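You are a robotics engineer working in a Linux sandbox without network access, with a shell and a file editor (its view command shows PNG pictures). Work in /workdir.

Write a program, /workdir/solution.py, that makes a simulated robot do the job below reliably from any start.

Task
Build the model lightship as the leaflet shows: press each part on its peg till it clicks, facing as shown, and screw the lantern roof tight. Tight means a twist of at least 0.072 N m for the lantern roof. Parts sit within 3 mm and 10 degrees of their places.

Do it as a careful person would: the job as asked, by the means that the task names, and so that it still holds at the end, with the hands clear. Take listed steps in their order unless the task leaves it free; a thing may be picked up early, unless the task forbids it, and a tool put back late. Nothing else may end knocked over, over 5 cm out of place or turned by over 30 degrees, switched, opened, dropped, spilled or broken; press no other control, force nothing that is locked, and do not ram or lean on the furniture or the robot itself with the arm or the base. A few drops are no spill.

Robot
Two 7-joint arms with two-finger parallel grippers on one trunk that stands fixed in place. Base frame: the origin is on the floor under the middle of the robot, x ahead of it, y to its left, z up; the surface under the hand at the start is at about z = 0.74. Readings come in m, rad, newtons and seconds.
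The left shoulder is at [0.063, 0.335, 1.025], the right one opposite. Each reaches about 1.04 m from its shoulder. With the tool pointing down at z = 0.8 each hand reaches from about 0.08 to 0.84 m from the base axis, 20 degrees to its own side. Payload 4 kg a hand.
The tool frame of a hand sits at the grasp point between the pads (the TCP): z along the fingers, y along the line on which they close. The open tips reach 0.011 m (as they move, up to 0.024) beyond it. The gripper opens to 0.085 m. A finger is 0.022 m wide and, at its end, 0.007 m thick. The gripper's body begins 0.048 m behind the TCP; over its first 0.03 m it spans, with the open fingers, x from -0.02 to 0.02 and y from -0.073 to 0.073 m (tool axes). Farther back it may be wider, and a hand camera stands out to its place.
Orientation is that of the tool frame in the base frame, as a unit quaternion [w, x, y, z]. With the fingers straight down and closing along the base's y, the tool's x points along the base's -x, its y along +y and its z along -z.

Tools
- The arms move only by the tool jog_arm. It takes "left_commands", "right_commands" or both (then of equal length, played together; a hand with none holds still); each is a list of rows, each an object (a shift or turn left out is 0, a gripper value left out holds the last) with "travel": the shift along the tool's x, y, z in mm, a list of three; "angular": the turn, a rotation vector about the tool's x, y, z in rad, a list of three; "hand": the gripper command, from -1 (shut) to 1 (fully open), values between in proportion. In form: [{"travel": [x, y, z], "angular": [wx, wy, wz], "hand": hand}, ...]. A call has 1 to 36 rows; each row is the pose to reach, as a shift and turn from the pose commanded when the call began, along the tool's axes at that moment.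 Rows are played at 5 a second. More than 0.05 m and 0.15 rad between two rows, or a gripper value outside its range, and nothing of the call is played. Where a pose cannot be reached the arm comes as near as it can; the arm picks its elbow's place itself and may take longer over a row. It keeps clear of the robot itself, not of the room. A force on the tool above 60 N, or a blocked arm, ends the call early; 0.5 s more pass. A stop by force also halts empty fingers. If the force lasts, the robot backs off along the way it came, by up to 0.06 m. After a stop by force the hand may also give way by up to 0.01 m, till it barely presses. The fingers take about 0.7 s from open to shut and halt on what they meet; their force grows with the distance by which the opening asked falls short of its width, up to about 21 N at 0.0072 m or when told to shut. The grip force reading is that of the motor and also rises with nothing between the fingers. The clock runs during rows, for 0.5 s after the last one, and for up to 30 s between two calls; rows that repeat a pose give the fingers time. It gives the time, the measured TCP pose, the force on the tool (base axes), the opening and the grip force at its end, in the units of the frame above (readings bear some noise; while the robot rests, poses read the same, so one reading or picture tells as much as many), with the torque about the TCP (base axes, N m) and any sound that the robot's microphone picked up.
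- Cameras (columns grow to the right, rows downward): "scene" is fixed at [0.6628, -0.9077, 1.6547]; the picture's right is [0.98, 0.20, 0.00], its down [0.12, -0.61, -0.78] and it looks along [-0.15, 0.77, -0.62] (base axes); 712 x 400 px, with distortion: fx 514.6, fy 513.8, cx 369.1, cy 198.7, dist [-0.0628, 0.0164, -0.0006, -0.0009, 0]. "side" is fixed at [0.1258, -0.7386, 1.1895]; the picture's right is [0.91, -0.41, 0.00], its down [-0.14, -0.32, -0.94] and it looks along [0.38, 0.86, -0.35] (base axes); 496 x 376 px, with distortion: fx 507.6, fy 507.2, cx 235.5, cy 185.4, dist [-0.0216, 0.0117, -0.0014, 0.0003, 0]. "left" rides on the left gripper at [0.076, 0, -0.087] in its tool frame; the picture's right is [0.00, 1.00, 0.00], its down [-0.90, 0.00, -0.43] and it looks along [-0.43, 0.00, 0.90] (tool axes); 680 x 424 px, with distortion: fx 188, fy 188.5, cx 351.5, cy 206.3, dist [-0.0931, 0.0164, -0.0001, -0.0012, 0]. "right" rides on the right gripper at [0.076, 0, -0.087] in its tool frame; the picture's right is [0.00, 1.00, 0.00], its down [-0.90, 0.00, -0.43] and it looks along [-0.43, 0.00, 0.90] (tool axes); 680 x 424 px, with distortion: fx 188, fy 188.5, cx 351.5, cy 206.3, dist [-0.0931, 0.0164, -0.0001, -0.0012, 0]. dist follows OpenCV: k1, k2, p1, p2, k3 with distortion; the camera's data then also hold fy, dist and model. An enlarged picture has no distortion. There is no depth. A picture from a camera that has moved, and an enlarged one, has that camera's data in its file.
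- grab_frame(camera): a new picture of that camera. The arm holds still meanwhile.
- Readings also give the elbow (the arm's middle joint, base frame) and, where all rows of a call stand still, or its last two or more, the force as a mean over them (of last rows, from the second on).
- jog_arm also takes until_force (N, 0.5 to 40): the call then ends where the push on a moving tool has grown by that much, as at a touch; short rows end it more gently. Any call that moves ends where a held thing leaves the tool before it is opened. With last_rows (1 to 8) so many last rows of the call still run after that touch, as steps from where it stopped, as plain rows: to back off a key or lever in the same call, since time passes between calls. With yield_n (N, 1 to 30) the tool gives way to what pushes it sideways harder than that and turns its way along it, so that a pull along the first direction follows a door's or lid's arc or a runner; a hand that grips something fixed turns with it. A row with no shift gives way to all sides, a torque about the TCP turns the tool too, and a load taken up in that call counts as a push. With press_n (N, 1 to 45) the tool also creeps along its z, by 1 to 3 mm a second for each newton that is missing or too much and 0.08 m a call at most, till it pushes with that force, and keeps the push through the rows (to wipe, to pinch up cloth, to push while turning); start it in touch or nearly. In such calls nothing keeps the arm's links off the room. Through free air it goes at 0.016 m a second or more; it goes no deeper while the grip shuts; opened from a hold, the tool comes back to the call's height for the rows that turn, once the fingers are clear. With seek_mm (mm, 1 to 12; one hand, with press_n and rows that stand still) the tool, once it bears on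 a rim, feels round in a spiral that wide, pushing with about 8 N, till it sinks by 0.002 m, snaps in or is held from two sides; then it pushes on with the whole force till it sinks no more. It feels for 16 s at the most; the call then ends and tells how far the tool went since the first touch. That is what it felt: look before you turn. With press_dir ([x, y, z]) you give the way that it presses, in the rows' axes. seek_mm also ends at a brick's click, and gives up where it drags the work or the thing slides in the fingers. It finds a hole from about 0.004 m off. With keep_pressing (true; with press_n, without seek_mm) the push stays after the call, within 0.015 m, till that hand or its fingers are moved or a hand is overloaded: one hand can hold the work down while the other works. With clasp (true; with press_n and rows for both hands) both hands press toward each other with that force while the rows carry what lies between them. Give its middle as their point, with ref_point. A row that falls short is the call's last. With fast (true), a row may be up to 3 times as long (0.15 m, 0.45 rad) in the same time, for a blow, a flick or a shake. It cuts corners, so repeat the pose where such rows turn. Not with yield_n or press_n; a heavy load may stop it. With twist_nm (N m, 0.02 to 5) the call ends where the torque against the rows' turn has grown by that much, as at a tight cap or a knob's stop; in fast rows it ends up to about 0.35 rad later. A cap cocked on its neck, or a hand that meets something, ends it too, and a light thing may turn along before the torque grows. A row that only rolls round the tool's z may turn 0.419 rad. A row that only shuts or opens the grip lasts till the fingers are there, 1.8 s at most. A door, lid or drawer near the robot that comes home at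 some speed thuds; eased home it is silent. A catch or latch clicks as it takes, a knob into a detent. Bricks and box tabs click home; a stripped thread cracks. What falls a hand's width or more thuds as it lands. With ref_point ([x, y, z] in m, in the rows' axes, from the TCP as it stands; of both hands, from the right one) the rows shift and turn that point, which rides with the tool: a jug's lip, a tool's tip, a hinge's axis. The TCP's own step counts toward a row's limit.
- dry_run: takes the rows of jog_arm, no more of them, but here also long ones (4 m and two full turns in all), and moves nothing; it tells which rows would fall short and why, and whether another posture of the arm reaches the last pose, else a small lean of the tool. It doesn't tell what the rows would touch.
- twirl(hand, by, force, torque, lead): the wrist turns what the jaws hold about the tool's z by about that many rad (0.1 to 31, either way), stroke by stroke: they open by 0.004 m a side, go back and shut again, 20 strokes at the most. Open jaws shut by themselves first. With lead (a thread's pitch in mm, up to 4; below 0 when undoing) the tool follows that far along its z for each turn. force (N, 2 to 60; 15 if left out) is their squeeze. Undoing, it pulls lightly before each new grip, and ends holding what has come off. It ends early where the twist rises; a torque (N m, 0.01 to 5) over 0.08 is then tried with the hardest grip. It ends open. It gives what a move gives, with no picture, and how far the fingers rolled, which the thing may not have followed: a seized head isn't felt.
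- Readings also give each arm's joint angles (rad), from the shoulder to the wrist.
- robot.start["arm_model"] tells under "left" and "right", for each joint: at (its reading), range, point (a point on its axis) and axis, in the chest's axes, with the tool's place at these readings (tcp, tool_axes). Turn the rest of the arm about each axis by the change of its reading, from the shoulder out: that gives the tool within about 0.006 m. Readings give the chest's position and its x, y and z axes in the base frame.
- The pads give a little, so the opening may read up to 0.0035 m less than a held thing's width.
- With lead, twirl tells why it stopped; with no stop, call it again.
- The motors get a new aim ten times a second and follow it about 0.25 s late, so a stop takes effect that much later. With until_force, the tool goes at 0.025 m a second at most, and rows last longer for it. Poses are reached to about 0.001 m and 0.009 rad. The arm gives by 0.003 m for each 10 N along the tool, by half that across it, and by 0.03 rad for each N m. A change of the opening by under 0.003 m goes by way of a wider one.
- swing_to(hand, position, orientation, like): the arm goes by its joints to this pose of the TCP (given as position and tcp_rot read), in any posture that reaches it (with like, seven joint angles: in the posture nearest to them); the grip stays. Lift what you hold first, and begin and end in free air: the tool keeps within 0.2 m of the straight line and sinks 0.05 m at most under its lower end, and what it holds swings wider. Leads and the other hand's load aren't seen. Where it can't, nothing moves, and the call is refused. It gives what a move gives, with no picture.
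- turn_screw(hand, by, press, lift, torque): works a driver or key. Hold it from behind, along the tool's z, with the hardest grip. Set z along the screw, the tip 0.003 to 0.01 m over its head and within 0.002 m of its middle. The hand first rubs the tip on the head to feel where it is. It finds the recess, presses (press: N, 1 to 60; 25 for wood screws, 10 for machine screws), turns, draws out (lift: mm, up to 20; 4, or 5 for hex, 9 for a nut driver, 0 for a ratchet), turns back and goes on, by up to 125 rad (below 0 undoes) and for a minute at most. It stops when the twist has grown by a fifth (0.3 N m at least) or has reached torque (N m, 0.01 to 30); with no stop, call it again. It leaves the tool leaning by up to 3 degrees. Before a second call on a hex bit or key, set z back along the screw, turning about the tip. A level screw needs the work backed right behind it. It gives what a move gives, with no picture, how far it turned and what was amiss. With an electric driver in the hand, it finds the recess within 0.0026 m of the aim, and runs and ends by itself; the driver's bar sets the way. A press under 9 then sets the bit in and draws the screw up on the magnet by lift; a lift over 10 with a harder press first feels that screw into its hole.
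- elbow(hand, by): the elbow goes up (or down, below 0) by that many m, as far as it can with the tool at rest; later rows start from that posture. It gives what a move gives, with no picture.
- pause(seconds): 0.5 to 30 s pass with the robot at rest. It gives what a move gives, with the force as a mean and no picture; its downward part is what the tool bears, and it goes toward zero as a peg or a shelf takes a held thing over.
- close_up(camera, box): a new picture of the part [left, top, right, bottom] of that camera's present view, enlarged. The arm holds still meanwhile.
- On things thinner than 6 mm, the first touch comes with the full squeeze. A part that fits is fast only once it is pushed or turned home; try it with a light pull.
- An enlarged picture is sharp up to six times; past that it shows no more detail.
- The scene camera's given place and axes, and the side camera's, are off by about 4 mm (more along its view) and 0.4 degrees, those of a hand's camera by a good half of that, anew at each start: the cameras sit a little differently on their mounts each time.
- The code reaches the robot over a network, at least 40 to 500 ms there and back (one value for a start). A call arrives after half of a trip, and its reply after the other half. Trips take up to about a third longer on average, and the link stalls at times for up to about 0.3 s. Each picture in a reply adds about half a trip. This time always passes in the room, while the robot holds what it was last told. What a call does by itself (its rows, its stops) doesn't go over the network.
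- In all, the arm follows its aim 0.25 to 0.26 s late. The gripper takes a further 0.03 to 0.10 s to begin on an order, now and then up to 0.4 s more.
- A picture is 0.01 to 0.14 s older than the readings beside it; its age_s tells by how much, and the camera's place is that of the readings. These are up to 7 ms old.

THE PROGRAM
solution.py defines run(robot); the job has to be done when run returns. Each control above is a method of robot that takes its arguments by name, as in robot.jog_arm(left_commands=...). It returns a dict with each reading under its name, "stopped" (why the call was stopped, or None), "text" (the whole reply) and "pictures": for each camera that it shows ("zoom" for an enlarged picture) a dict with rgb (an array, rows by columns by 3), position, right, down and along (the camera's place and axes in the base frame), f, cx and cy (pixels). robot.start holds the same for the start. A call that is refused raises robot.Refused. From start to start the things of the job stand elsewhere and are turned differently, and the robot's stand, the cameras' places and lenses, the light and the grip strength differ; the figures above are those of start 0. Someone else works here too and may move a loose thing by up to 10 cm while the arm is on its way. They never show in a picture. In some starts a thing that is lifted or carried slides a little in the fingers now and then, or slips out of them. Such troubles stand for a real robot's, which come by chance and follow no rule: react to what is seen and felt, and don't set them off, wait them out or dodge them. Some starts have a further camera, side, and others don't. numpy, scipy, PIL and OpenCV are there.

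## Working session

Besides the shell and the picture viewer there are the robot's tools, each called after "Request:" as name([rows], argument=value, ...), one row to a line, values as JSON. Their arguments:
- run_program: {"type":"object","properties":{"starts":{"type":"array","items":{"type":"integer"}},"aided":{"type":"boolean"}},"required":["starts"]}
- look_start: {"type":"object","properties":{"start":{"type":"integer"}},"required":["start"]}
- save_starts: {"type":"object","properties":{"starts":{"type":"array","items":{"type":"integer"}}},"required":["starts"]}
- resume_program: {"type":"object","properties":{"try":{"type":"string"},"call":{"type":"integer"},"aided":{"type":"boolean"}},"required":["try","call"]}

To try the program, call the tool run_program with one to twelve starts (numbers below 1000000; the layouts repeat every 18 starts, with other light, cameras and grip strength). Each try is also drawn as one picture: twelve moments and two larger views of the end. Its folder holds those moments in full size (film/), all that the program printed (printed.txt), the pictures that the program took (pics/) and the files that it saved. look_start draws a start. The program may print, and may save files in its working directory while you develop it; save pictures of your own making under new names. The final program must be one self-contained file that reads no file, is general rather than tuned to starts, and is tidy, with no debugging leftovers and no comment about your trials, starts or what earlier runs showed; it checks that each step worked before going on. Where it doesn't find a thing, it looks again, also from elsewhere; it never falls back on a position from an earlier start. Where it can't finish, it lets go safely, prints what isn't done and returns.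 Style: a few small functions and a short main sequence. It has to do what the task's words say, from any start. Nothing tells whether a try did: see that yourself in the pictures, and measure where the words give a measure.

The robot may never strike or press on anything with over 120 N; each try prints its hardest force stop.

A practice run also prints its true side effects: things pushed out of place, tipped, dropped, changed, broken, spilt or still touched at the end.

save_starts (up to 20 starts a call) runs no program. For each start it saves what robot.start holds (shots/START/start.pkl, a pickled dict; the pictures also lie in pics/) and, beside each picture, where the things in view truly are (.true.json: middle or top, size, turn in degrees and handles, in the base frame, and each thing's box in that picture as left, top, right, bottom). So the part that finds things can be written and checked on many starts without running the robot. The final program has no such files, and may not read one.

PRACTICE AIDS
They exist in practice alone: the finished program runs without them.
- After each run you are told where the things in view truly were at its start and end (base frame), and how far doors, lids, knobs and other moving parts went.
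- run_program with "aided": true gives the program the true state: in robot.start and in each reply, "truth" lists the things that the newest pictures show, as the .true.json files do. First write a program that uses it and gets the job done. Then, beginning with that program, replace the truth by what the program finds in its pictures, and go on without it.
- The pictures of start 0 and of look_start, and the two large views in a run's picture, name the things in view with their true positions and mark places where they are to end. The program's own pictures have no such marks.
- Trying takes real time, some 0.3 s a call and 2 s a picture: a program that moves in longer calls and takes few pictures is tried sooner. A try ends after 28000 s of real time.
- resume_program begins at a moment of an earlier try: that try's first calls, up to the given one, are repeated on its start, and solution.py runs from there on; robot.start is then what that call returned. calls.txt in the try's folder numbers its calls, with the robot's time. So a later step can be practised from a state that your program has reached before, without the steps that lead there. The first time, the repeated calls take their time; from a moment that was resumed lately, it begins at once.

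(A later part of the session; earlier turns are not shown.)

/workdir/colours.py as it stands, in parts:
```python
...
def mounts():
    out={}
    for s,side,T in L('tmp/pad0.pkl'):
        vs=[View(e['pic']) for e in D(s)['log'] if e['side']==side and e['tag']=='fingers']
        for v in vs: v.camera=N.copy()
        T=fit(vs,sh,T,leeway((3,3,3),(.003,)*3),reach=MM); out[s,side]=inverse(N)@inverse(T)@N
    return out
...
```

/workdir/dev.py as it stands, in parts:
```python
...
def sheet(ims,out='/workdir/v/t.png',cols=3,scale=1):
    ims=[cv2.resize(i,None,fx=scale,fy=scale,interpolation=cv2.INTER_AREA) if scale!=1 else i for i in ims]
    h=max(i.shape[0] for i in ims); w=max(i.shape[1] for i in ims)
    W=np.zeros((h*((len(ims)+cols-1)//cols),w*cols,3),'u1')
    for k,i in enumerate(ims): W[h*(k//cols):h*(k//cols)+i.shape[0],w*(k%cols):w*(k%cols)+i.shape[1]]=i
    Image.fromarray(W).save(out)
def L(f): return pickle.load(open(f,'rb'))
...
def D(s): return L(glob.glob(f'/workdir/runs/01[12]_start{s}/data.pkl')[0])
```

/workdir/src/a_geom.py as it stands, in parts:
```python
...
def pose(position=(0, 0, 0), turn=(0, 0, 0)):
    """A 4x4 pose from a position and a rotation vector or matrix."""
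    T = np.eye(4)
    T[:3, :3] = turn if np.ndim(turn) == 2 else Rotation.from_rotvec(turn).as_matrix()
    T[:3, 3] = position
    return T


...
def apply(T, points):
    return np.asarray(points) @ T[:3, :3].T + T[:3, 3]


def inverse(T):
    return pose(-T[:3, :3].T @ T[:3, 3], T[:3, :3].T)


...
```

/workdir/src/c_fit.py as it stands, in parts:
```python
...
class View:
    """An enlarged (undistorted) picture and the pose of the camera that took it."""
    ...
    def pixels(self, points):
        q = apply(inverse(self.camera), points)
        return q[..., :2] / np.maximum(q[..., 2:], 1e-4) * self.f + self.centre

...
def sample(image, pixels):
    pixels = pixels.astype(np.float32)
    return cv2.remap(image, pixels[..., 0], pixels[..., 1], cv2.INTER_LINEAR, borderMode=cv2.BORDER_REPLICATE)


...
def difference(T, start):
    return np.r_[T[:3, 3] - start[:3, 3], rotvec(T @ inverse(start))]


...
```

```bash
cd /workdir && cat pads.py colours.py tsearch.py exp3.py fake.py runfake.py short.sh fit3.py
```

```text
exec(open('dev.py').read())
from pfit import pfit
N=pose([0.0758,0,-0.0868],[-0.3488,-0.3488,1.5427])
def pads(w=42.6,tip=10.9,r=4.,half=11.,thick=7.5,rub=1.3,L=37.5,x0=0.):
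    a=np.linspace(0,np.pi/2,7)
    out=[(x0+s*(half-r+r*np.cos(t)),tip-r+r*np.sin(t)) for s in (1,-1) for t in a]+[(x0+half,tip-L),(x0-half,tip-L)]
    return Shape(*[('black',np.array([(x,s*y,z) for x,z in out for y in ys])) for s in (1,-1) for ys in ((w,w+rub),(w,w+thick))])
def edges_map(view,grain):
    k=min(1,1/grain)
    tone=cv2.GaussianBlur(cv2.resize(view.tone,None,fx=k,fy=k,interpolation=cv2.INTER_AREA),(0,0),0.6)
    gx,gy=cv2.Sobel(tone,-1,1,0,scale=1/8),cv2.Sobel(tone,-1,0,1,scale=1/8)
    xx,yy,xy=(gx*gx).sum(2),(gy*gy).sum(2),(gx*gy).sum(2)
    return cv2.GaussianBlur(np.dstack([xx-yy,2*xy])/(xx+yy+0.015**2)[...,None],(0,0),0.8),k
def rate(view,shape,T,shifts,step):
    F,k=edges_map(view,0.7*step*view.scale(T[:3,3]))
    pts,px,n=drawn(view,seen_edges(view,shape,T,(),200),T)
    s=sample(F,(view.pixels(pts[:,None]+shifts)+.5)*k-.5)
    return np.einsum('ijk,ik->j',s,np.c_[n[:,0]**2-n[:,1]**2,2*n[:,0]*n[:,1]])/len(n)
if __name__=='__main__':
    g=np.arange(-9,9.1,1)*MM; shifts=np.stack(np.meshgrid(g,g,g),-1).reshape(-1,3)
    sh=pads(); V=[]
    for s in range(18):
        for side in ('left','right'):
            vs=[View(e['pic']) for e in D(s)['log'] if e['side']==side and e['tag']=='fingers']
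            for v in vs: v.camera=N.copy()
            sc=sum(rate(v,sh,np.eye(4),shifts,MM) for v in vs)/2
            T=pose(shifts[sc.argmax()]); T=fit(vs,sh,T,leeway((3,3,3),(.001,)*3))
            V.append((s,side,vs,T))
    Ts=np.array([t[:3,3] for *_,t in V])*1e3; print(Ts.mean(0),Ts.std(0))
    views=[]
    for s,side,vs,T in V[::2]:
        v=vs[1]; v.camera=inverse(T)@N; views.append(v)
    p=dict(w=42.6,tip=10.9,r=4.,half=11.,thick=7.5,rub=1.3,L=37.5)
    p,sh,Tv=pfit(pads,p,views,np.eye(4),free=['r','half','thick','rub','L'],slack=np.array([.003]*3+[.004]*3),perview=1,reach0=1e-3)
    print(np.mean([rotvec(t) for t in Tv],0),np.std([rotvec(t) for t in Tv],0))
    im=draw(views[0],[(sh,Tv[0])],up=3); g=(255*(im/255.)**0.55).astype('u1')
    sheet([g[150:1000,:520],g[150:1000,1520:]],cols=2)
    pickle.dump([(s,side,T) for s,side,vs,T in V],open('tmp/pad0.pkl','wb'))
exec(open('dev.py').read())
from pads import pads,rate,N
sh=pads(r=4.92,half=10.9,thick=6.64,rub=1.5,L=37.3)
kinds={k.name:k for k,_,_ in STEPS}; kinds['ship funnel']=FUNNEL
def mounts():
    out={}
    for s,side,T in L('tmp/pad0.pkl'):
        vs=[View(e['pic']) for e in D(s)['log'] if e['side']==side and e['tag']=='fingers']
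        for v in vs: v.camera=N.copy()
        T=fit(vs,sh,T,leeway((3,3,3),(.003,)*3),reach=MM); out[s,side]=inverse(N)@inverse(T)@N
    return out
M=mounts(); pickle.dump(M,open('tmp/mounts.pkl','wb'))
rows=[]; poses={}
for s in range(18):
    d=D(s); vs=[(e,View(e['pic'],M[s,e['side']])) for e in d['log'] if e['tag']!='fingers']
    things=[]
    for t in d['truth']:
        shape=HULL if 'hull' in t['name'] else kinds[t['name']].shape
        T=upright([*t['centre'][:2],t['foot_top_z'][0]],np.radians(t['yaw']))
        if shape is not HULL: T=T@pose(np.r_[-shape.middle[:2],0])
        things.append((t['name'],shape,T))
    poses[s]=things
    for e,v in vs:
        rgb=cv2.GaussianBlur(v.rgb.astype('f4'),(0,0),1)
        for name,shape,T in things:
            pts,cols=shape.faces(apply(inverse(T),v.eye),600 if shape is HULL else 60); P=apply(T,pts); px=v.pixels(P); ok=v.shows(px,4)
            for n2,s2,T2 in things:
                if T2 is not T and ok.any(): ok&=~s2.hides(apply(inverse(T2),P),apply(inverse(T2),v.eye),MM)
            if ok.sum()<10: continue
            c=sample(rgb,px[None,ok])[0]
            for k in set(cols[ok]):
                m=cols[ok]==k
                if m.sum()>=5: rows.append((s,e['side'],e['tag'],name,k,c[m]))
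pickle.dump(rows,open('tmp/colrows.pkl','wb')); pickle.dump({s:[(n,T) for n,_,T in t] for s,t in poses.items()},open('tmp/poses.pkl','wb'))
exec(open('dev.py').read())
M=L('tmp/mounts.pkl'); poses=L('tmp/poses.pkl')
KINDS=sorted({k for k,_,_ in STEPS},key=lambda k:(k is SLEEVE,-k.shape.radius))
for s in map(int,sys.argv[1:]):
    vs=[View(e['pic'],M[s,e['side']]) for e in D(s)['log'] if e['tag']=='survey']
    t0=time.time(); sc=Scene(vs); H=sc.ship.pose
    tr=poses[s][0][1]; out=f'{s} hull {likeness(vs,HULL,H):.2f} d{((H-tr)[:2,3]*1e3).round(1)} {np.degrees(wrap(yaw_of(H)-yaw_of(tr))):.1f} leaf {likeness(vs,LEAFLET,sc.leaflet.pose):.2f} wall {sc.wall:.2f} {time.time()-t0:.0f}s'
    for k in KINDS:
        n=sum(kk is k for kk,_,_ in STEPS)
        t1=time.time(); F=search(vs,k.shape,standing_ways(k),MIDDLE,REACH,sc.vacant,most=n+2)
        sc.parts+=[Thing(k.shape,T,k) for _,T in F[:n]]
        tr=[T for n,T in poses[s] if n.endswith(k.name)]; o=''
        for score,T in F[:n+1]:
            d=[np.linalg.norm((T-t)[:2,3]) for t in tr]
            if d and min(d)<.006:
                dy=np.degrees(wrap(yaw_of(T)-yaw_of(tr[np.argmin(d)]),k.period)) if k.period>1 else 0
                o+=f' *{score*100:.0f}'+(f'({min(d)*1e3:.0f}mm,{dy:.0f})' if min(d)>.0035 or abs(dy)>10 else '')
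            else: o+=f' {score*100:.0f}'
        out+=f' |{k.name.split()[-1][:2]}{o}'+(f' [{time.time()-t1:.0f}s]' if time.time()-t1>10 else '')
    print(out,f'{time.time()-t0:.0f}s',flush=True)
    pickle.dump(dict(ship=H,leaflet=sc.leaflet.pose,parts=[(p.kind.name,p.pose) for p in sc.parts],blocked=sc.blocked,clutter=sc.clutter,wall=sc.wall),open(f'tmp/found{s}.pkl','wb'))

import pickle, time, traceback, os
LOG=[]
def shot(tag,h,box):
    p=h.robot.close_up(camera=h.side,box=box)['pictures']['zoom']
    LOG.append(dict(tag=tag,side=h.side,pic=p,tool=h.tool,opening=h.opening,elbow=h.reply[h.side+'_elbow'],q=h.reply[h.side+'_joint angles'],truth=h.reply.get('truth'),t=h.reply['t']))
def run(robot):
    try: main(robot)
    except Exception: print(traceback.format_exc())
    pickle.dump(dict(log=LOG,truth=robot.start['truth']),open('data.pkl','wb'))
def main(robot):
    hands=[Hand(robot,'left'),Hand(robot,'right')]
    t=[t for t in robot.start['truth'] if 'hull' in t['name']][0]
    hull=upright([*t['centre'][:2],TABLE],np.radians(t['yaw']))
    park={'left':pose([0.36,0.34,1.08],pointing(0)),'right':pose([0.36,-0.38,1.08],pointing(0))}
    for h in hands[::-1]:
        s=1 if h.side=='left' else -1
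        h.note(robot.swing_to(hand=h.side,position=park[h.side][:3,3].tolist(),orientation=[0,1,0,0],like=[0.2 if s>0 else 0.1,0.2,0.2 if s>0 else 0,1.6,0,1.35,0]))
    row=[(0.28,0),(0.44,0.05),(0.60,0.15),(0.74,0.35)]
    for h,ys in zip(hands,((0.34,0.10),(-0.18,))):
        for k,y in enumerate(ys):
            for x,tilt in row[::1-2*k]:
                why=h.move(pose([x,y,1.06],pointing(0,tilt)))
                if why: print(h.side,x,y,why)
                shot('survey',h,[216,40,488,210])
                if x>0.5 and k==0: shot('fingers',h,[251,215,451,340])
        s=1 if h.side=='left' else -1
        for x,hd in ((60,0),(-20,0.9*s),(-110,-1.2*s),(-130,0.3*s)):
            P=apply(hull,np.array([x*s,0,50])*MM)
            T=pose(P+[0,0,.10]-pointing(hd)@[.05,0,0],pointing(hd))
            if h.strain(T)>1: continue
            why=h.move(*([pose([0.45,T[1,3],1.06],pointing(0))] if h.tool[2,3]>1 else []),T)
            if why: print(h.side,x,hd,why)
            shot('hull',h,[216,60,488,230])
        h.move(raised(h.tool,0.1),park[h.side])
    print(os.path.exists('/workdir/dev.py'),h.reply['t'],np.round([e['elbow'][1] for e in LOG if e['side']=='left'],2))
"""kinematic stand-in to catch plain errors"""
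from dev import *
class Fake:
    class Refused(Exception): pass
    def __init__(s,n):
        s.start=L(f'shots/{n}/start.pkl'); s.start['truth']=json.load(open(f'shots/{n}/pics/000_scene.true.json'))['things']
        s.T={k:Hand(s,k).tool for k in('left','right')}; s.cam=Hand(s,'left').camera; s.o={k:.085 for k in s.T}; s.t=0; s.calls=0
    def rep(s):
        r=dict(s.start); r['t']=round(s.t,1); s.calls+=1
        for k,T in s.T.items():
            q=Rotation.from_matrix(T[:3,:3]).as_quat(); r[k+'_position']=T[:3,3].tolist(); r[k+'_tcp_rot']=[q[3],*q[:3]]; r[k+'_opening']=s.o[k]
        return r
    def jog_arm(s,left_commands=None,right_commands=None,**kw):
        for k,rows in(('left',left_commands),('right',right_commands)):
            if rows:
                assert len(rows)<=36; T0=s.T[k]
                for r in rows:
                    T=T0@pose(np.array(r['travel'])*MM,r['angular']); d=difference(T,s.T[k]); assert np.linalg.norm(d[:3])<.05 and np.linalg.norm(d[3:])<.15,d
                    s.T[k]=T
                    if 'hand' in r: s.o[k]=max((r['hand']+1)/2*.085,.012)
                s.t+=len(rows)*.2+.7
        return s.rep()
    def swing_to(s,hand,position,orientation,like=None):
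        s.T[hand]=pose(position,Rotation.from_quat([*orientation[1:],orientation[0]]).as_matrix()); s.t+=7; return s.rep()
    def twirl(s,**k): return s.rep()
    def close_up(s,camera,box):
        r=s.rep(); C=s.T[camera]@s.cam; k=680/(box[2]-box[0])
        r['pictures']={'zoom':dict(rgb=np.full((423,680,3),100,'u1'),position=C[:3,3],right=C[:3,0],down=C[:3,1],along=C[:3,2],f=188*k,cx=(351.5-box[0])*k,cy=(206.3-box[1])*k)}
        return r
from fake import *
import solution
r=Fake(int(sys.argv[1])); os.chdir('tmp'); solution.run(r); print(r.calls,r.t)
sed -e "s/'hardest press of base, trunk or arm so far'/H/; s/'stops so far'/S/; s/the force on the tool changed by as much as was asked; the commanded pose now lies on the row's line, as far along as the tool got/FORCE/g; s/; the commanded pose is now the measured one//g; s/, 'stopped in row[^}]*}/}/; s/{'stopped in row[^}]*}//; s/stopped: None//; s/stopped: stopped in row//; s/the \(left\|right\) tool went since the first touch/went/" $1 | grep -v "^left_\|^right_\|^chest"
from pfit import *
M=L('tmp/mounts.pkl'); log=L('runs/009_start0/log.pkl')
print(*[(k,(M[0,k][:3,3]*1e3).round(2),(rotvec(M[0,k])*1e3).round(1)) for k in('left','right')],[(M[14,'left'][:3,3]*1e3).round(2)])
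def V(i): return View(log[i]['pic'],M[0,log[i]['side']])
def old(name):
    out=[]
    for f in sorted(glob.glob(f'runs/005_start0/{name}*.pkl')):
        p=L(f); p=p if 'rgb' in p else p['pictures']['zoom'] if 'pictures' in p else p['pic'] if 'pic' in p else p
        out.append(p)
    return out
def sleeve(R=12.1,rib=.5,H=26.,Ro=12.4,band=2.):
    return Shape(lathe('glass',(Ro,0),(Ro,H)),lathe('glass',(Ro,H-band),(Ro,H-band+.01)),lathe('glass',(Ro,band),(Ro,band+.01)),
      *[lathe('white',(rib,0),(rib,H),at=(R*np.cos(a),R*np.sin(a),0),sides=8) for a in np.radians(range(0,360,30))])
def gallery(R=23.,floor=4.,hub=10.,hh=7.,hole=5.7,Rr=23.,H=12.):
    return Shape(lathe('black',(R,0),(R,floor)),lathe('black',(hub,floor),(hub,hh)),lathe('glass',(hole,hh),(hole,hh+.01)),lathe('glass',(Rr,H-.5),(Rr,H-.49)))
def crops(vs,sh,Ts):
    ims=[]
    for v,T in zip(vs,Ts):
        c=v.pixels(apply(T,sh.middle)); h=int(sh.radius*1.0*v.scale(T[:3,3])); up=220/h
        im=draw(v,[(sh,T)],up=up); ims.append((255*(cv2.getRectSubPix(im,(440,440),tuple((c*up).astype(float)))/255.)**.6).astype('u1'))
    return ims
if __name__=='__main__':
    o=old('lantern_sleeve'); print(o[0].keys())
    vs=[V(72)]+[View(p,M[0,'left']) for p in o][:4]
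    sl=np.array([.003,.003,1e-4,1e-4,1e-4,.2]); T0=log[72]['fit']
    best=max((fit(vs[:1],sleeve(),T0@pose(turn=(0,0,a)),standing()) for a in np.arange(0,.52,.1)),key=lambda T:support(vs[0],sleeve(),T))
    p,sh,Ts=pfit(sleeve,dict(R=12.1,rib=.5,H=26.,Ro=12.4,band=2.),vs,best,slack=sl,perview=1,reach0=.8e-3)
    ims=crops(vs,sh,Ts)
    vs=[V(62),V(63)]
    cov=[(fingers(46),log[63]['tool'])]
    p,sh,Ts=pfit(gallery,dict(R=23.,floor=4.,hub=10.,hh=7.,hole=5.7,Rr=23.,H=12.),vs,fit(vs[:1],gallery(),log[62]['fit'],standing(),reach=3e-3),slack=sl,perview=1,covers=cov)
    ims+=crops(vs,sh,Ts)
    T=fit([V(66)],sh,log[66]['pose'],leeway((3,3,3),(.02,.02,1e-4)),reach=3e-3); print(T[:3,3]-log[66]['pose'][:3,3],rotvec(T)); ims+=crops([V(66)],sh,[T])
    sheet(ims,cols=4)
```

```bash
cd /workdir && cat > tmp/t.py <<'E'
exec(open('dev.py').read())
N=pose([0.0758,0,-0.0868],[-0.3488,-0.3488,1.5427])
d=[]
for s in range(18):
    for e in D(s)['log']:
        d.append(difference(View(e['pic']).given@inverse(N),e['tool']))
d=np.array(d)*1e3; print(d.mean(0),d.std(0),abs(d).max(0))
log=L('runs/009_start0/log.pkl')
sheet([log[i]['pic']['rgb'] for i in (67,69,72,73,74,76)],cols=3,scale=.8)
print([(i,log[i]['tag']) for i in range(62,83)])
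E
python tmp/t.py; cat exp2.py | head -50; sed -n '/== 9 /,/== 14 /p' runs/009_start0/printed.txt | bash short.sh /dev/stdin | cut -c1-220 | head -70
```

```text
[-0.102 -0.02   0.104  0.11  -0.442 -0.071] [0.583 0.562 0.307 1.115 1.421 1.225] [1.497 1.541 1.254 3.213 4.047 3.528]
[(62, 'pre'), (63, 'grip'), (64, 'hover'), (65, 'on'), (66, 'after'), (67, 'pre'), (68, 'grip'), (69, 'hover'), (70, 'on'), (71, 'after'), (72, 'pre'), (73, 'grip'), (74, 'hover'), (75, 'on'), (76, 'after'), (77, 'pre'), (78, 'grip'), (79, 'hover'), (80, 'on'), (81, 'twirl'), (82, 'after')]

import pickle, time, traceback
def mm(x): return np.round(np.asarray(x)*1e3,1).tolist()
def run(robot):
    h=Hand(robot,'left')
    h.note(robot.swing_to(hand='left',position=[0.42,0.3,1.0],orientation=[0,1,0,0],like=[0.3,0.2,0.3,1.6,0,1.35,0]))
    T=pose([0.55,0.12,0.90],pointing(-0.3)); h.move(T)
    aim=T.copy()
    def step(d,rows=1,hold=0,**kw):
        nonlocal aim
        v=aim[:3,:3].T@np.array(d,float)
        h.note(robot.jog_arm(left_commands=[{'travel':(v*min(k+1,rows)/rows).tolist()} for k in range(rows+hold)],**kw)); aim=nudged(aim,np.r_[np.array(d)*MM,0,0,0])
    def err(): return mm(h.tool[:3,3]-aim[:3,3])
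    def pauses(n,s=0.5):
        o=[]
        for k in range(n): h.note(robot.pause(seconds=s)); o.append(err())
        return o
    print('arrive',err(),pauses(12))
    step((0,0,-30),3); print('down30',err(),pauses(10))
    for d,n in (((0,0,-1),10),((.3,0,0),8),((-.3,0,0),8),((0,.3,0),8),((0,-.3,0),8),((0,0,1),10)):
        o=[]
        for k in range(n): step(d); o.append(err())
        print(d,o)
    o=[]
    for k in range(5): step((0,0,-4),4); o.append(err())
    print('5mm/s',o); o=[]
    for k in range(5): step((0,0,4),2); o.append(err())
    print('10mm/s up',o); o=[]
    for k in range(4): step((0,0,-4),12); o.append(err())
    print('1.7mm/s',o)
    for gain in (1,.5,.3):
        goal=aim[:3,3]+[.002,-.001,.002]; step((2,-1,2)); o=[]
        for k in range(10):
            e=(goal-h.tool[:3,3])/MM; o.append(np.round(-e,1).tolist()); step(e*gain)
        print('gain',gain,o)
    o=[]
    for k in range(8):
        step((0,0,8),2,1); a=err(); step((0,0,-8),2,1); o.append((a,err()))
    print('updown',o)
    print(h.reply['t'],h.reply['left_elbow'])
    for p,hd in (((0.5,-0.15,0.95),-0.8),((0.55,0.1,0.95),-0.5),((0.55,0.28,0.95),-0.2),((0.5,-0.15,0.95),-2.2),((0.55,0.1,0.95),-0.5),((0.55,0.28,0.95),-0.2)):
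        h.move(pose(p,pointing(hd))); print(p,hd,h.reply['left_elbow'],h.reply['left_joint angles'],h.reply['stopped'])
    t=h.reply['t']; h.note(robot.elbow(hand='left',by=0.1)); print(h.reply['text'],h.reply['t']-t)
== 9 light tower left cost 0.1 tilt 0 w 24.5 38.5 head -12 -28 plan s 0.2 t 399.4
 seen [0.2, 0.6, 0.0] 0.0 sup 0.42 open 38.4 elbow [0.1879, 0.2974, 1.4225]
 arrive [-2.0, -0.3, 0.6, 0.0, 0.0, 3.0] -> [0.4, -0.8, 0.6] [0.8, 0.5, -0.2]
 grip 24.7 20.9 [0.3, 0.3, -0.7] [0.4, -0.8, 0.5]
 in grip [0.2, 0.1, 64.1] planned [0.0, -0.0, 64.6] -0.0 sup 0.17
 hover part [-0.3, -0.8, -0.0] 0.0 sup 0.57 seat [0.7, -0.2, 0.0] sup 0.21 open 24.7
 arrive [-0.7, 0.1, -0.4, -6.3, 3.3, -4.8]
  above rel [0.5, -0.2, 12.8] F [1.4, -0.2, 0.1] M [0.02, 0.01, 0.0] open 24.7 t 421.1  | {}
  touch rel [0.9, -0.5, 10.1] F [0.2, -0.4, -0.6] M [0.01, 0.0, 0.0] open 24.7 t 422.5  4 (left hand): FORCE | 
  seek rel [1.9, 2.0, 0.0] F [-1.4, -0.5, 0.7] M [-0.03, -0.01, -0.01] open 24.7 t 428.2  3 (left hand): it sank and bears again, or is held from two sides | {'went': [0.0006, 0.0034, -0.0099], 'heard': 'snap'}
  press rel [2.0, 1.8, 0.0] F [-7.5, 3.8, 24.4] M [0.08, 0.18, -0.03] open 24.7 t 430.0  | {}
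  pull rel [2.0, 1.8, 0.0] F [-6.0, 1.8, 17.7] M [0.02, 0.11, -0.01] open 24.7 t 431.7  | {}
 after [-0.0, 0.1, 0.0] 0.1
== 10 railed gallery right cost 1.7 tilt 0 w 46.0 60.0 head -59 47 plan s 0.6 t 216.2
 seen [1.8, 0.5, 0.0] 0.0 sup 0.24 open 60.3 elbow [0.4123, -0.1736, 1.1938]
 arrive [0.7, -0.1, -0.8, 1.0, 1.7, 4.1] -> [0.6, 0.3, 0.5] [-0.7, 0.4, -0.9]
 grip 46.0 20.8 [0.2, 0.9, -0.9] [0.6, 0.4, 0.4]
 in grip [-0.3, -0.7, 23.8] planned [0.0, -0.0, 24.2] -0.0 sup 0.26
 hover part [0.1, -0.1, -0.0] 0.0 sup 0.22 seat [-0.3, 0.8, 0.0] sup 0.23 open 46.0
 arrive [0.8, 0.7, 0.5, 2.7, -1.8, -0.4]
  above rel [-0.1, 0.7, 40.1] F [0.1, 0.7, -0.4] M [-0.01, -0.01, 0.0] open 46.0 t 462.9  | {}
  touch rel [1.0, 0.2, 8.4] F [-0.3, 0.8, 0.9] M [-0.01, -0.02, -0.02] open 46.0 t 467.3  19 (right hand): FORCE | 
  seek rel [2.6, 3.2, 0.8] F [-5.8, -2.6, 8.1] M [-0.08, 0.1, -0.02] open 46.0 t 485.4  | {'went': [0.001, 0.0021, -0.0003]}
  press rel [2.9, 3.8, 0.3] F [-10.8, -6.5, 23.9] M [0.0, 0.36, 0.05] open 46.0 t 487.2  | {}
  pull rel [3.9, 5.1, -5.5] F [-0.5, -0.8, 0.2] M [0.01, 0.01, -0.02] open 45.3 t 488.0  1 (right hand): FORCE | 
 after [-0.2, -0.1, -0.0] 0.21
== 11 beacon lens right cost 4.7 tilt 0 w 15.6 29.6 head 81 47 plan s 2.1 t 490.6
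 seen [-0.5, 2.1, 0.0] 0.0 sup 0.18 open 30.0 elbow [0.2912, -0.2795, 1.3735]
 arrive [0.0, 0.8, -1.3, 0.2, 2.8, -1.4] -> [0.0, 0.2, 0.5] [-0.3, 0.6, -0.2]
 grip 15.7 20.7 [0.4, 0.0, 0.5] [0.0, 0.2, 0.5]
 in grip [-0.4, 0.5, 33.5] planned [0.0, -0.0, 34.0] 0.0 sup 0.14
 hover part [0.4, -0.0, 0.0] 0.0 sup 0.2 seat [-0.4, 0.3, 0.0] sup 0.22 open 15.7
 arrive [-0.3, -2.0, -0.8, -5.9, 4.3, 1.3]
  above rel [-0.2, -0.2, 32.8] F [0.9, 0.5, 0.1] M [0.0, 0.01, -0.03] open 15.7 t 514.0  | {}
  touch rel [0.4, 0.2, 30.9] F [0.9, 0.1, 0.3] M [0.03, 0.03, 0.01] open 15.7 t 515.3  4 (right hand): FORCE | 
  seek rel [-1.4, -3.6, 24.7] F [-0.4, 0.2, 1.1] M [0.0, 0.01, 0.02] open 14.7 t 520.3  3 (right hand): it sank and bears again, or is held from two sides | {'went': [-0.0021, -0.0045, -0.0063]}
  press rel [-0.7, -2.7, 15.2] F [-4.5, -4.1, 17.2] M [-0.01, 0.06, 0.01] open 14.7 t 522.1  | {}
  pull rel [-0.7, -2.8, 15.2] F [-3.0, -3.7, 13.9] M [-0.01, 0.05, -0.01] open 14.7 t 523.7  | {}
 after [-0.1, 0.1, 0.0] 0.17
== 12 lantern sleeve left cost 1.4 tilt 0 w 25.0 39.0 head -36 -28 plan s 0.5 t 439.3
 seen [1.0, -0.1, -0.0] -0.0 sup 0.28 open 38.9 elbow [0.2592, 0.1798, 1.3668]
 arrive [0.1, -0.4, -0.5, -1.9, 0.6, 1.9] -> [0.2, 0.8, -1.2] [0.2, 0.2, 0.4]
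 grip 25.1 20.4 [0.2, -0.5, -0.2] [0.4, 0.5, -0.9]
 in grip [0.5, -0.5, 39.5] planned [0.0, -0.0, 38.6] 0.0 sup 0.27
 hover part [0.2, 0.1, -0.0] -0.0 sup 0.23 seat [0.3, 0.2, -0.0] sup 0.12 open 25.1
 arrive [0.8, 0.3, -0.3, 4.0, -2.2, 0.2]
  above rel [0.5, 0.1, 37.4] F [-0.5, -0.2, -0.5] M [-0.01, -0.01, -0.01] open 25.1 t 552.0  | {}
  touch rel [-0.4, -1.0, 21.3] F [-0.4, 0.3, -0.5] M [0.02, 0.0, 0.0] open 25.1 t 554.8  11 (left hand): FORCE | 
  seek rel [-2.8, -5.4, 13.1] F [-0.6, -1.5, 6.3] M [-0.15, 0.03, 0.01] open 25.1 t 572.1  | {'went': [-0.0012, -0.0014, -0.0046]}
  press rel [-1.2, -7.1, 3.5] F [2.2, -1.0, 16.5] M [-0.19, 0.27, -0.02] open 25.6 t 573.9  | {}
  pull rel [-1.5, -6.8, 3.5] F [2.1, -3.7, 13.0] M [-0.26, -0.03, -0.01] open 25.6 t 575.5  | {}
 after [-0.1, -0.1, -0.0] 0.17
== 13 lantern roof left cost 0.7 tilt 0 w 29.6 43.6 head -38 -28 plan s 0.1 t 578.9
 seen [-0.1, 1.1, -0.0] -0.0 sup 0.39 open 43.7 elbow [0.2079, 0.2292, 1.4033]
 arrive [-0.3, -1.3, -0.3, -1.9, 0.7, 1.2] -> [0.8, 0.4, 0.3] [0.2, -0.3, -0.3]
 grip 29.8 20.9 [-0.1, -0.2, -0.2] [0.8, 0.3, 0.3]
 in grip [0.6, -0.8, 25.9] planned [0.0, -0.0, 26.2] 0.0 sup 0.3
 hover part [0.4, -0.0, 0.0] 0.0 sup 0.42 seat [-0.1, 0.4, -0.0] sup 0.22 open 29.8
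 arrive [0.1, -0.1, -4.4, 7.5, 4.4, -7.6]
  above rel [-0.1, -0.5, 13.8] F [1.3, -0.4, 16.0] M [-0.11, -0.04, 0.03] open 30.2 t 600.1  | {}
  touch rel [-2.3, 0.2, 12.0] F [0.5, -0.3, 1.3] M [0.02, -0.08, 0.0] open 30.2 t 601.0  2 (left hand): FORCE | 
  press rel [-3.7, 1.4, 12.0] F [0.9, -0.6, 3.3] M [-0.04, -0.05, -0.03] open 30.2 t 602.6  | {}
  twirl rel [-5.2, 0.3, 15.8] F [-0.2, -0.3, 0.4] M [0.01, -0.03, -0.03] open 0.1 t 625.7 stopped: the grip shut on nothing | {'fingers rolled': 3.316, 'strokes': 2}
t: 625.7
 after [-0.1, -0.1, -0.0] 0.18
== 14 buoy right cost 0.3 tilt 0 w 18.0 32.0 head 30 32 plan s 0.4 t 531.6
```

View /workdir/v/t.png

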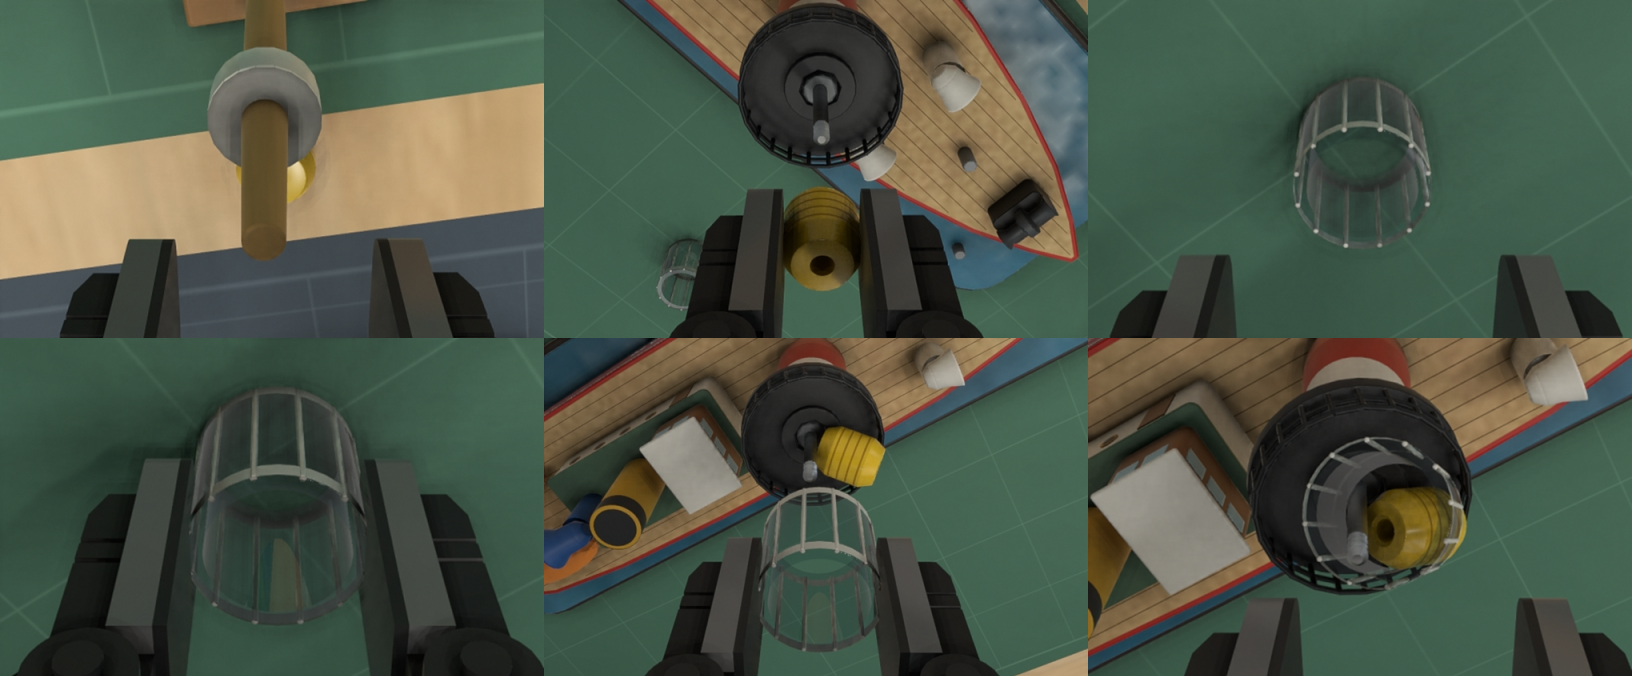

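```bash
cd /workdir && grep -v "^left_\|^right_\|^chest" runs/010_start0/printed.txt | cut -c1-420 | head -22; cat pfit.py | head -30
```

```text
arrive [-2.8, -2.0, 0.9] [[-3.0, -1.7, 1.2], [-3.0, -1.6, 1.1], [-3.0, -1.7, 1.1], [-3.0, -1.6, 1.1], [-3.0, -1.6, 1.1], [-3.0, -1.7, 1.1], [-3.0, -1.6, 1.1], [-3.0, -1.7, 1.1], [-3.0, -1.6, 1.1], [-3.0, -1.6, 1.1], [-3.0, -1.7, 1.1], [-3.0, -1.6, 1.1]]
down30 [-1.0, -1.1, 2.0] [[-1.3, -0.8, 2.6], [-1.3, -0.8, 2.5], [-1.3, -0.8, 2.5], [-1.3, -0.8, 2.5], [-1.3, -0.8, 2.5], [-1.3, -0.8, 2.5], [-1.3, -0.8, 2.5], [-1.3, -0.8, 2.5], [-1.3, -0.8, 2.5], [-1.3, -0.8, 2.5]]
(0, 0, -1) [[-1.1, -1.0, 2.5], [-0.9, -0.9, 2.1], [-0.6, -1.2, 1.8], [-0.4, -1.2, 1.4], [-0.5, -1.3, 1.4], [-0.6, -1.1, 1.3], [-0.6, -1.4, 1.1], [-0.6, -2.2, 1.2], [-0.7, -2.3, 1.1], [-0.7, -2.0, 1.0]]
(0.3, 0, 0) [[-1.0, -1.9, 1.1], [-1.2, -2.2, 2.0], [-0.3, -2.0, 1.1], [-0.7, -2.1, 1.1], [-1.0, -2.1, 1.1], [-1.3, -2.1, 1.1], [-1.6, -2.1, 1.1], [-0.8, -2.0, 0.4]]
(-0.3, 0, 0) [[-1.5, -1.2, 0.3], [-2.0, -1.7, 0.2], [-1.6, -1.8, 0.5], [-1.3, -1.8, 0.4], [-1.0, -1.8, 0.4], [-0.7, -1.8, 0.4], [-0.4, -1.8, 0.4], [-0.1, -1.8, 0.4]]
(0, 0.3, 0) [[-0.1, -2.1, 0.4], [-0.3, -1.3, 0.1], [-0.2, -1.7, 0.3], [-0.3, -2.0, 0.2], [-0.3, -2.3, 0.2], [-0.5, -1.5, 1.5], [-0.5, -1.9, 1.4], [-0.7, -1.2, 1.3]]
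(0, -0.3, 0) [[-0.5, -1.0, 0.3], [-1.6, -2.0, 1.5], [-0.4, -1.4, 1.3], [-0.4, -2.2, 1.3], [-1.2, -2.0, 1.2], [-1.1, -1.6, 1.4], [0.1, -2.3, 1.3], [0.0, -1.9, 1.2]]
(0, 0, 1) [[-0.3, -1.8, 1.2], [0.1, -2.0, 1.4], [-0.3, -1.6, 1.6], [-0.3, -1.7, 0.6], [-0.6, -1.8, 0.9], [-0.4, -1.8, 0.8], [-0.4, -1.8, 1.0], [-0.3, -2.1, 1.4], [-1.2, -2.0, 1.3], [-0.3, -1.9, 1.3]]
5mm/s [[-1.4, -2.0, -0.2], [-0.7, -1.7, 0.7], [-0.8, -1.7, 0.3], [-1.1, -1.6, 0.3], [-0.7, -1.8, 0.0]]
10mm/s up [[-1.1, -1.5, 1.4], [-0.9, -1.5, 1.8], [-0.4, -0.9, 1.4], [-0.7, -1.0, 0.7], [-0.4, -1.0, 0.4]]
1.7mm/s [[-0.9, -1.4, 0.6], [-1.0, -1.0, 1.4], [-1.1, -1.6, 1.1], [-1.1, -2.0, 0.8]]
gain 1 [[-1.4, -2.1, 1.1], [-0.0, 0.6, 0.7], [0.1, -0.5, -0.5], [0.1, -0.4, -0.3], [0.8, 0.3, -0.0], [-0.1, 0.4, 0.6], [-0.1, -0.8, -0.6], [-0.1, 0.5, 0.8], [0.1, 0.4, -0.3], [0.4, -0.6, 0.5]]
gain 0.5 [[-1.2, -2.2, 1.4], [-0.3, -0.9, 0.3], [-0.8, 0.1, 0.4], [-0.8, 0.0, 0.5], [0.3, 0.0, -0.5], [0.5, 0.2, 0.4], [0.5, 0.2, 0.3], [0.5, 0.2, 0.3], [-0.7, -0.2, -0.8], [0.4, 0.1, -0.7]]
gain 0.3 [[-1.3, -1.4, 0.6], [-1.2, -1.5, 0.6], [0.1, -0.2, 0.7], [-0.1, -0.2, -0.1], [-0.1, -0.1, -0.1], [-0.1, -0.2, -0.1], [-0.1, -0.2, -0.1], [-0.1, -0.2, -0.1], [-0.1, -0.2, -0.1], [-0.1, -0.2, -0.1]]
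updown [([-1.0, -1.8, 0.9], [-1.4, -1.6, 0.8]), ([-0.2, -1.6, 0.1], [-1.6, -1.8, 0.2]), ([-0.3, -1.6, 0.6], [-0.8, -1.4, 1.0]), ([-0.6, -1.6, 1.0], [-0.7, -1.6, 0.3]), ([-0.4, -1.8, 0.9], [-1.1, -1.9, 0.4]), ([-1.2, -1.7, 0.4], [-0.9, -0.7, 1.1]), ([-0.4, -0.9, 1.2], [-0.7, -0.8, -0.1]), ([0.1, -2.3, 0.6], [-0.6, -1.2, 0.1])]
141.2 [0.3176, 0.2297, 1.3414]
(0.5, -0.15, 0.95) -0.8 [0.4039, 0.1403, 1.1739] [0.536, 1.222, -1.55, 0.686, 1.326, 1.822, -0.449] None
(0.55, 0.1, 0.95) -0.5 [0.436, 0.3853, 1.2048] [-0.122, 1.143, -1.613, 1.269, 1.176, 1.73, -0.686] None
(0.55, 0.28, 0.95) -0.2 [0.403, 0.487, 1.2106] [-0.398, 1.126, -1.646, 1.426, 1.145, 1.703, -0.784] stopped in row 5 (left hand): the arm was blocked (upper arm on something outside); the commanded pose is now the measured one
(0.5, -0.15, 0.95) -2.2 [0.4052, 0.1371, 1.1687] [0.536, 1.232, -1.573, 0.689, 1.353, 1.831, 0.948] None
(0.55, 0.1, 0.95) -0.5 [0.4301, 0.3846, 1.2164] [-0.122, 1.105, -1.548, 1.264, 1.121, 1.686, -0.667] None
(0.55, 0.28, 0.95) -0.2 [0.3924, 0.4956, 1.222] [-0.435, 1.094, -1.611, 1.431, 1.105, 1.667, -0.74] stopped in row 6 (left hand): the arm was blocked (upper arm on something outside); the commanded pose is now the measured one
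from dev import *
from scipy.spatial import cKDTree
def pfit(make,p,views,T,free=None,slack=np.array([.01,.01,.01,1e-4,1e-4,.5]),iters=6,reach0=1.5e-3,perview=0,covers=(),verbose=True,sig=1.0):
    p=dict(p); free=[k for k in p if k[0]!='_'] if free is None else free; p0=dict(p)
    Ts=[T]*len(views)
    for it,reach in enumerate(np.geomspace(reach0,0.3e-3,iters)):
        sh=make(**p)
        if not perview:
            T=fit(views,sh,T,np.diag(slack**-2.),covers,reach); Ts=[T]*len(views)
        else: Ts=[fit([v],sh,t,np.diag(slack**-2.),covers,reach) for v,t in zip(views,Ts)]
        M=[]
        for v,t in zip(views,Ts):
            pts,px,nn=drawn(v,seen_edges(v,sh,t,covers,1500),t)
            if len(pts)==0: M.append(None); continue
            sc=v.scale(np.median(pts,0)); r=max(reach*sc,2)
            off,cl=edge_offsets(v,px,nn,r); w=cl/(1+(off/(0.45*r))**2)**2
            q=apply(inverse(v.camera),pts)
            pushes=(np.c_[nn,-np.einsum('ij,ij->i',nn,q[:,:2]/q[:,2:])]*v.f/q[:,2:]/sc)@v.camera[:3,:3].T
            M.append((px,nn,off/sc*1e3,w,sc,np.c_[pushes,np.cross(pts-t[:3,3],pushes)]))
        cols=[]
        for k in free:
            s2=make(**{**p,k:p[k]+0.1}); col=[]
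            for v,t,m in zip(views,Ts,M):
                if m is None: continue
                _,px2,n2=drawn(v,seen_edges(v,s2,t,(),9000),t)
                d,i=cKDTree(px2).query(m[0],k=4)
                dots=np.einsum('ikj,ij->ik',n2[i],m[1]); dist=np.einsum('ikj,ikj->ik',px2[i]-m[0][:,None],n2[i])*np.sign(dots)/m[4]*1e3/0.1
                cost=np.abs(dist)*0.3+d/m[4]*1e3+(np.abs(dots)<0.97)*100; b=cost.argmin(1); x=dist[np.arange(len(b)),b]
                col.append(np.where(np.abs(x)<2,x,0))
            cols.append(np.concatenate(col))
```

```bash
cd /workdir && cat > tmp/t.py <<'E'
exec(open('dev.py').read())
M=L('tmp/mounts.pkl'); ims=[]
for s in (0,1,2,3,4,6,8,16):
    vs=[View(e['pic'],M[s,e['side']]) for e in D(s)['log'] if e['tag']=='survey']
    T=L(f'tmp/found{s}.pkl')['leaflet']
    a,b=np.meshgrid(np.linspace(.215,-.215,560),np.linspace(1,0,380))
    P=apply(T,np.stack([.15*b,a,.265*b+.003],-1))
    out=np.zeros((380,560,3),'u1'); best=np.full((380,560),9.)
    for v in vs:
        px=v.pixels(P); o=np.abs(px/v.size-.5).max(-1); m=(o<best)&(o<.5)
        out[m]=sample(v.rgb,px)[m]; best[m]=o[m]
    ims.append(out)
sheet(ims,cols=4,scale=.85)
E
python tmp/t.py
```

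```text
(no output)
```

View /workdir/v/t.png

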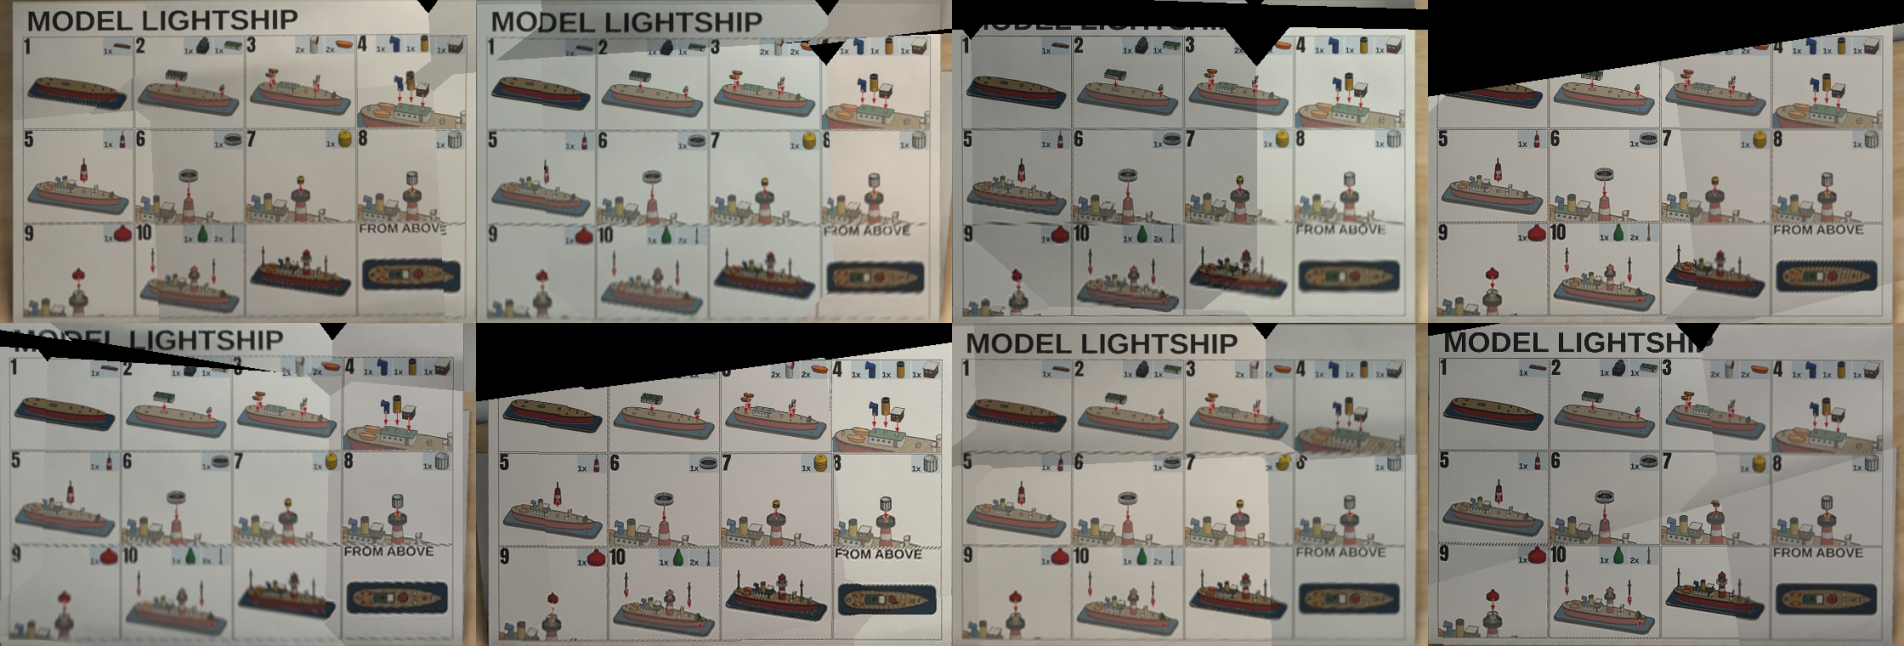

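```bash
cd /workdir && df -h . | tail -1; ls runs/009_start0/pics | wc -l; ls runs/009_start0/pics | head -8; ls runs/009_start0/pics | tail -4; cat runs/009_start0/pics/$(ls runs/009_start0/pics | grep json | tail -1) | head -c 900; echo; sed -n 1,4p runs/009_start0/calls.txt | cut -c1-200; grep -c close_up runs/009_start0/calls.txt; grep close_up runs/009_start0/calls.txt | tail -2; du -sh runs
```

```text
/dev/vda        252G  2.6G   79G   4% /
204
000_left.json
000_left.png
000_right.json
000_right.png
000_scene.json
000_scene.png
000_side.json
000_side.png
507_zoom.json
507_zoom.png
511_zoom.json
511_zoom.png
{"position": [0.6282, 0.0439, 1.0073], "right": [0.5333, -0.8458, -0.0129], "down": [-0.7607, -0.4862, 0.4301], "along": [-0.37, -0.2197, -0.9027], "f": 745.5, "cx": 345.5, "cy": 134.6, "age_s": 0.044}
1 7.0 s swing_to
2 15.1 s swing_to
3 17.7 s jog_arm
4 17.8 s close_up
98
457 757.4 s close_up
461 762.2 s close_up
1.1G	runs
```

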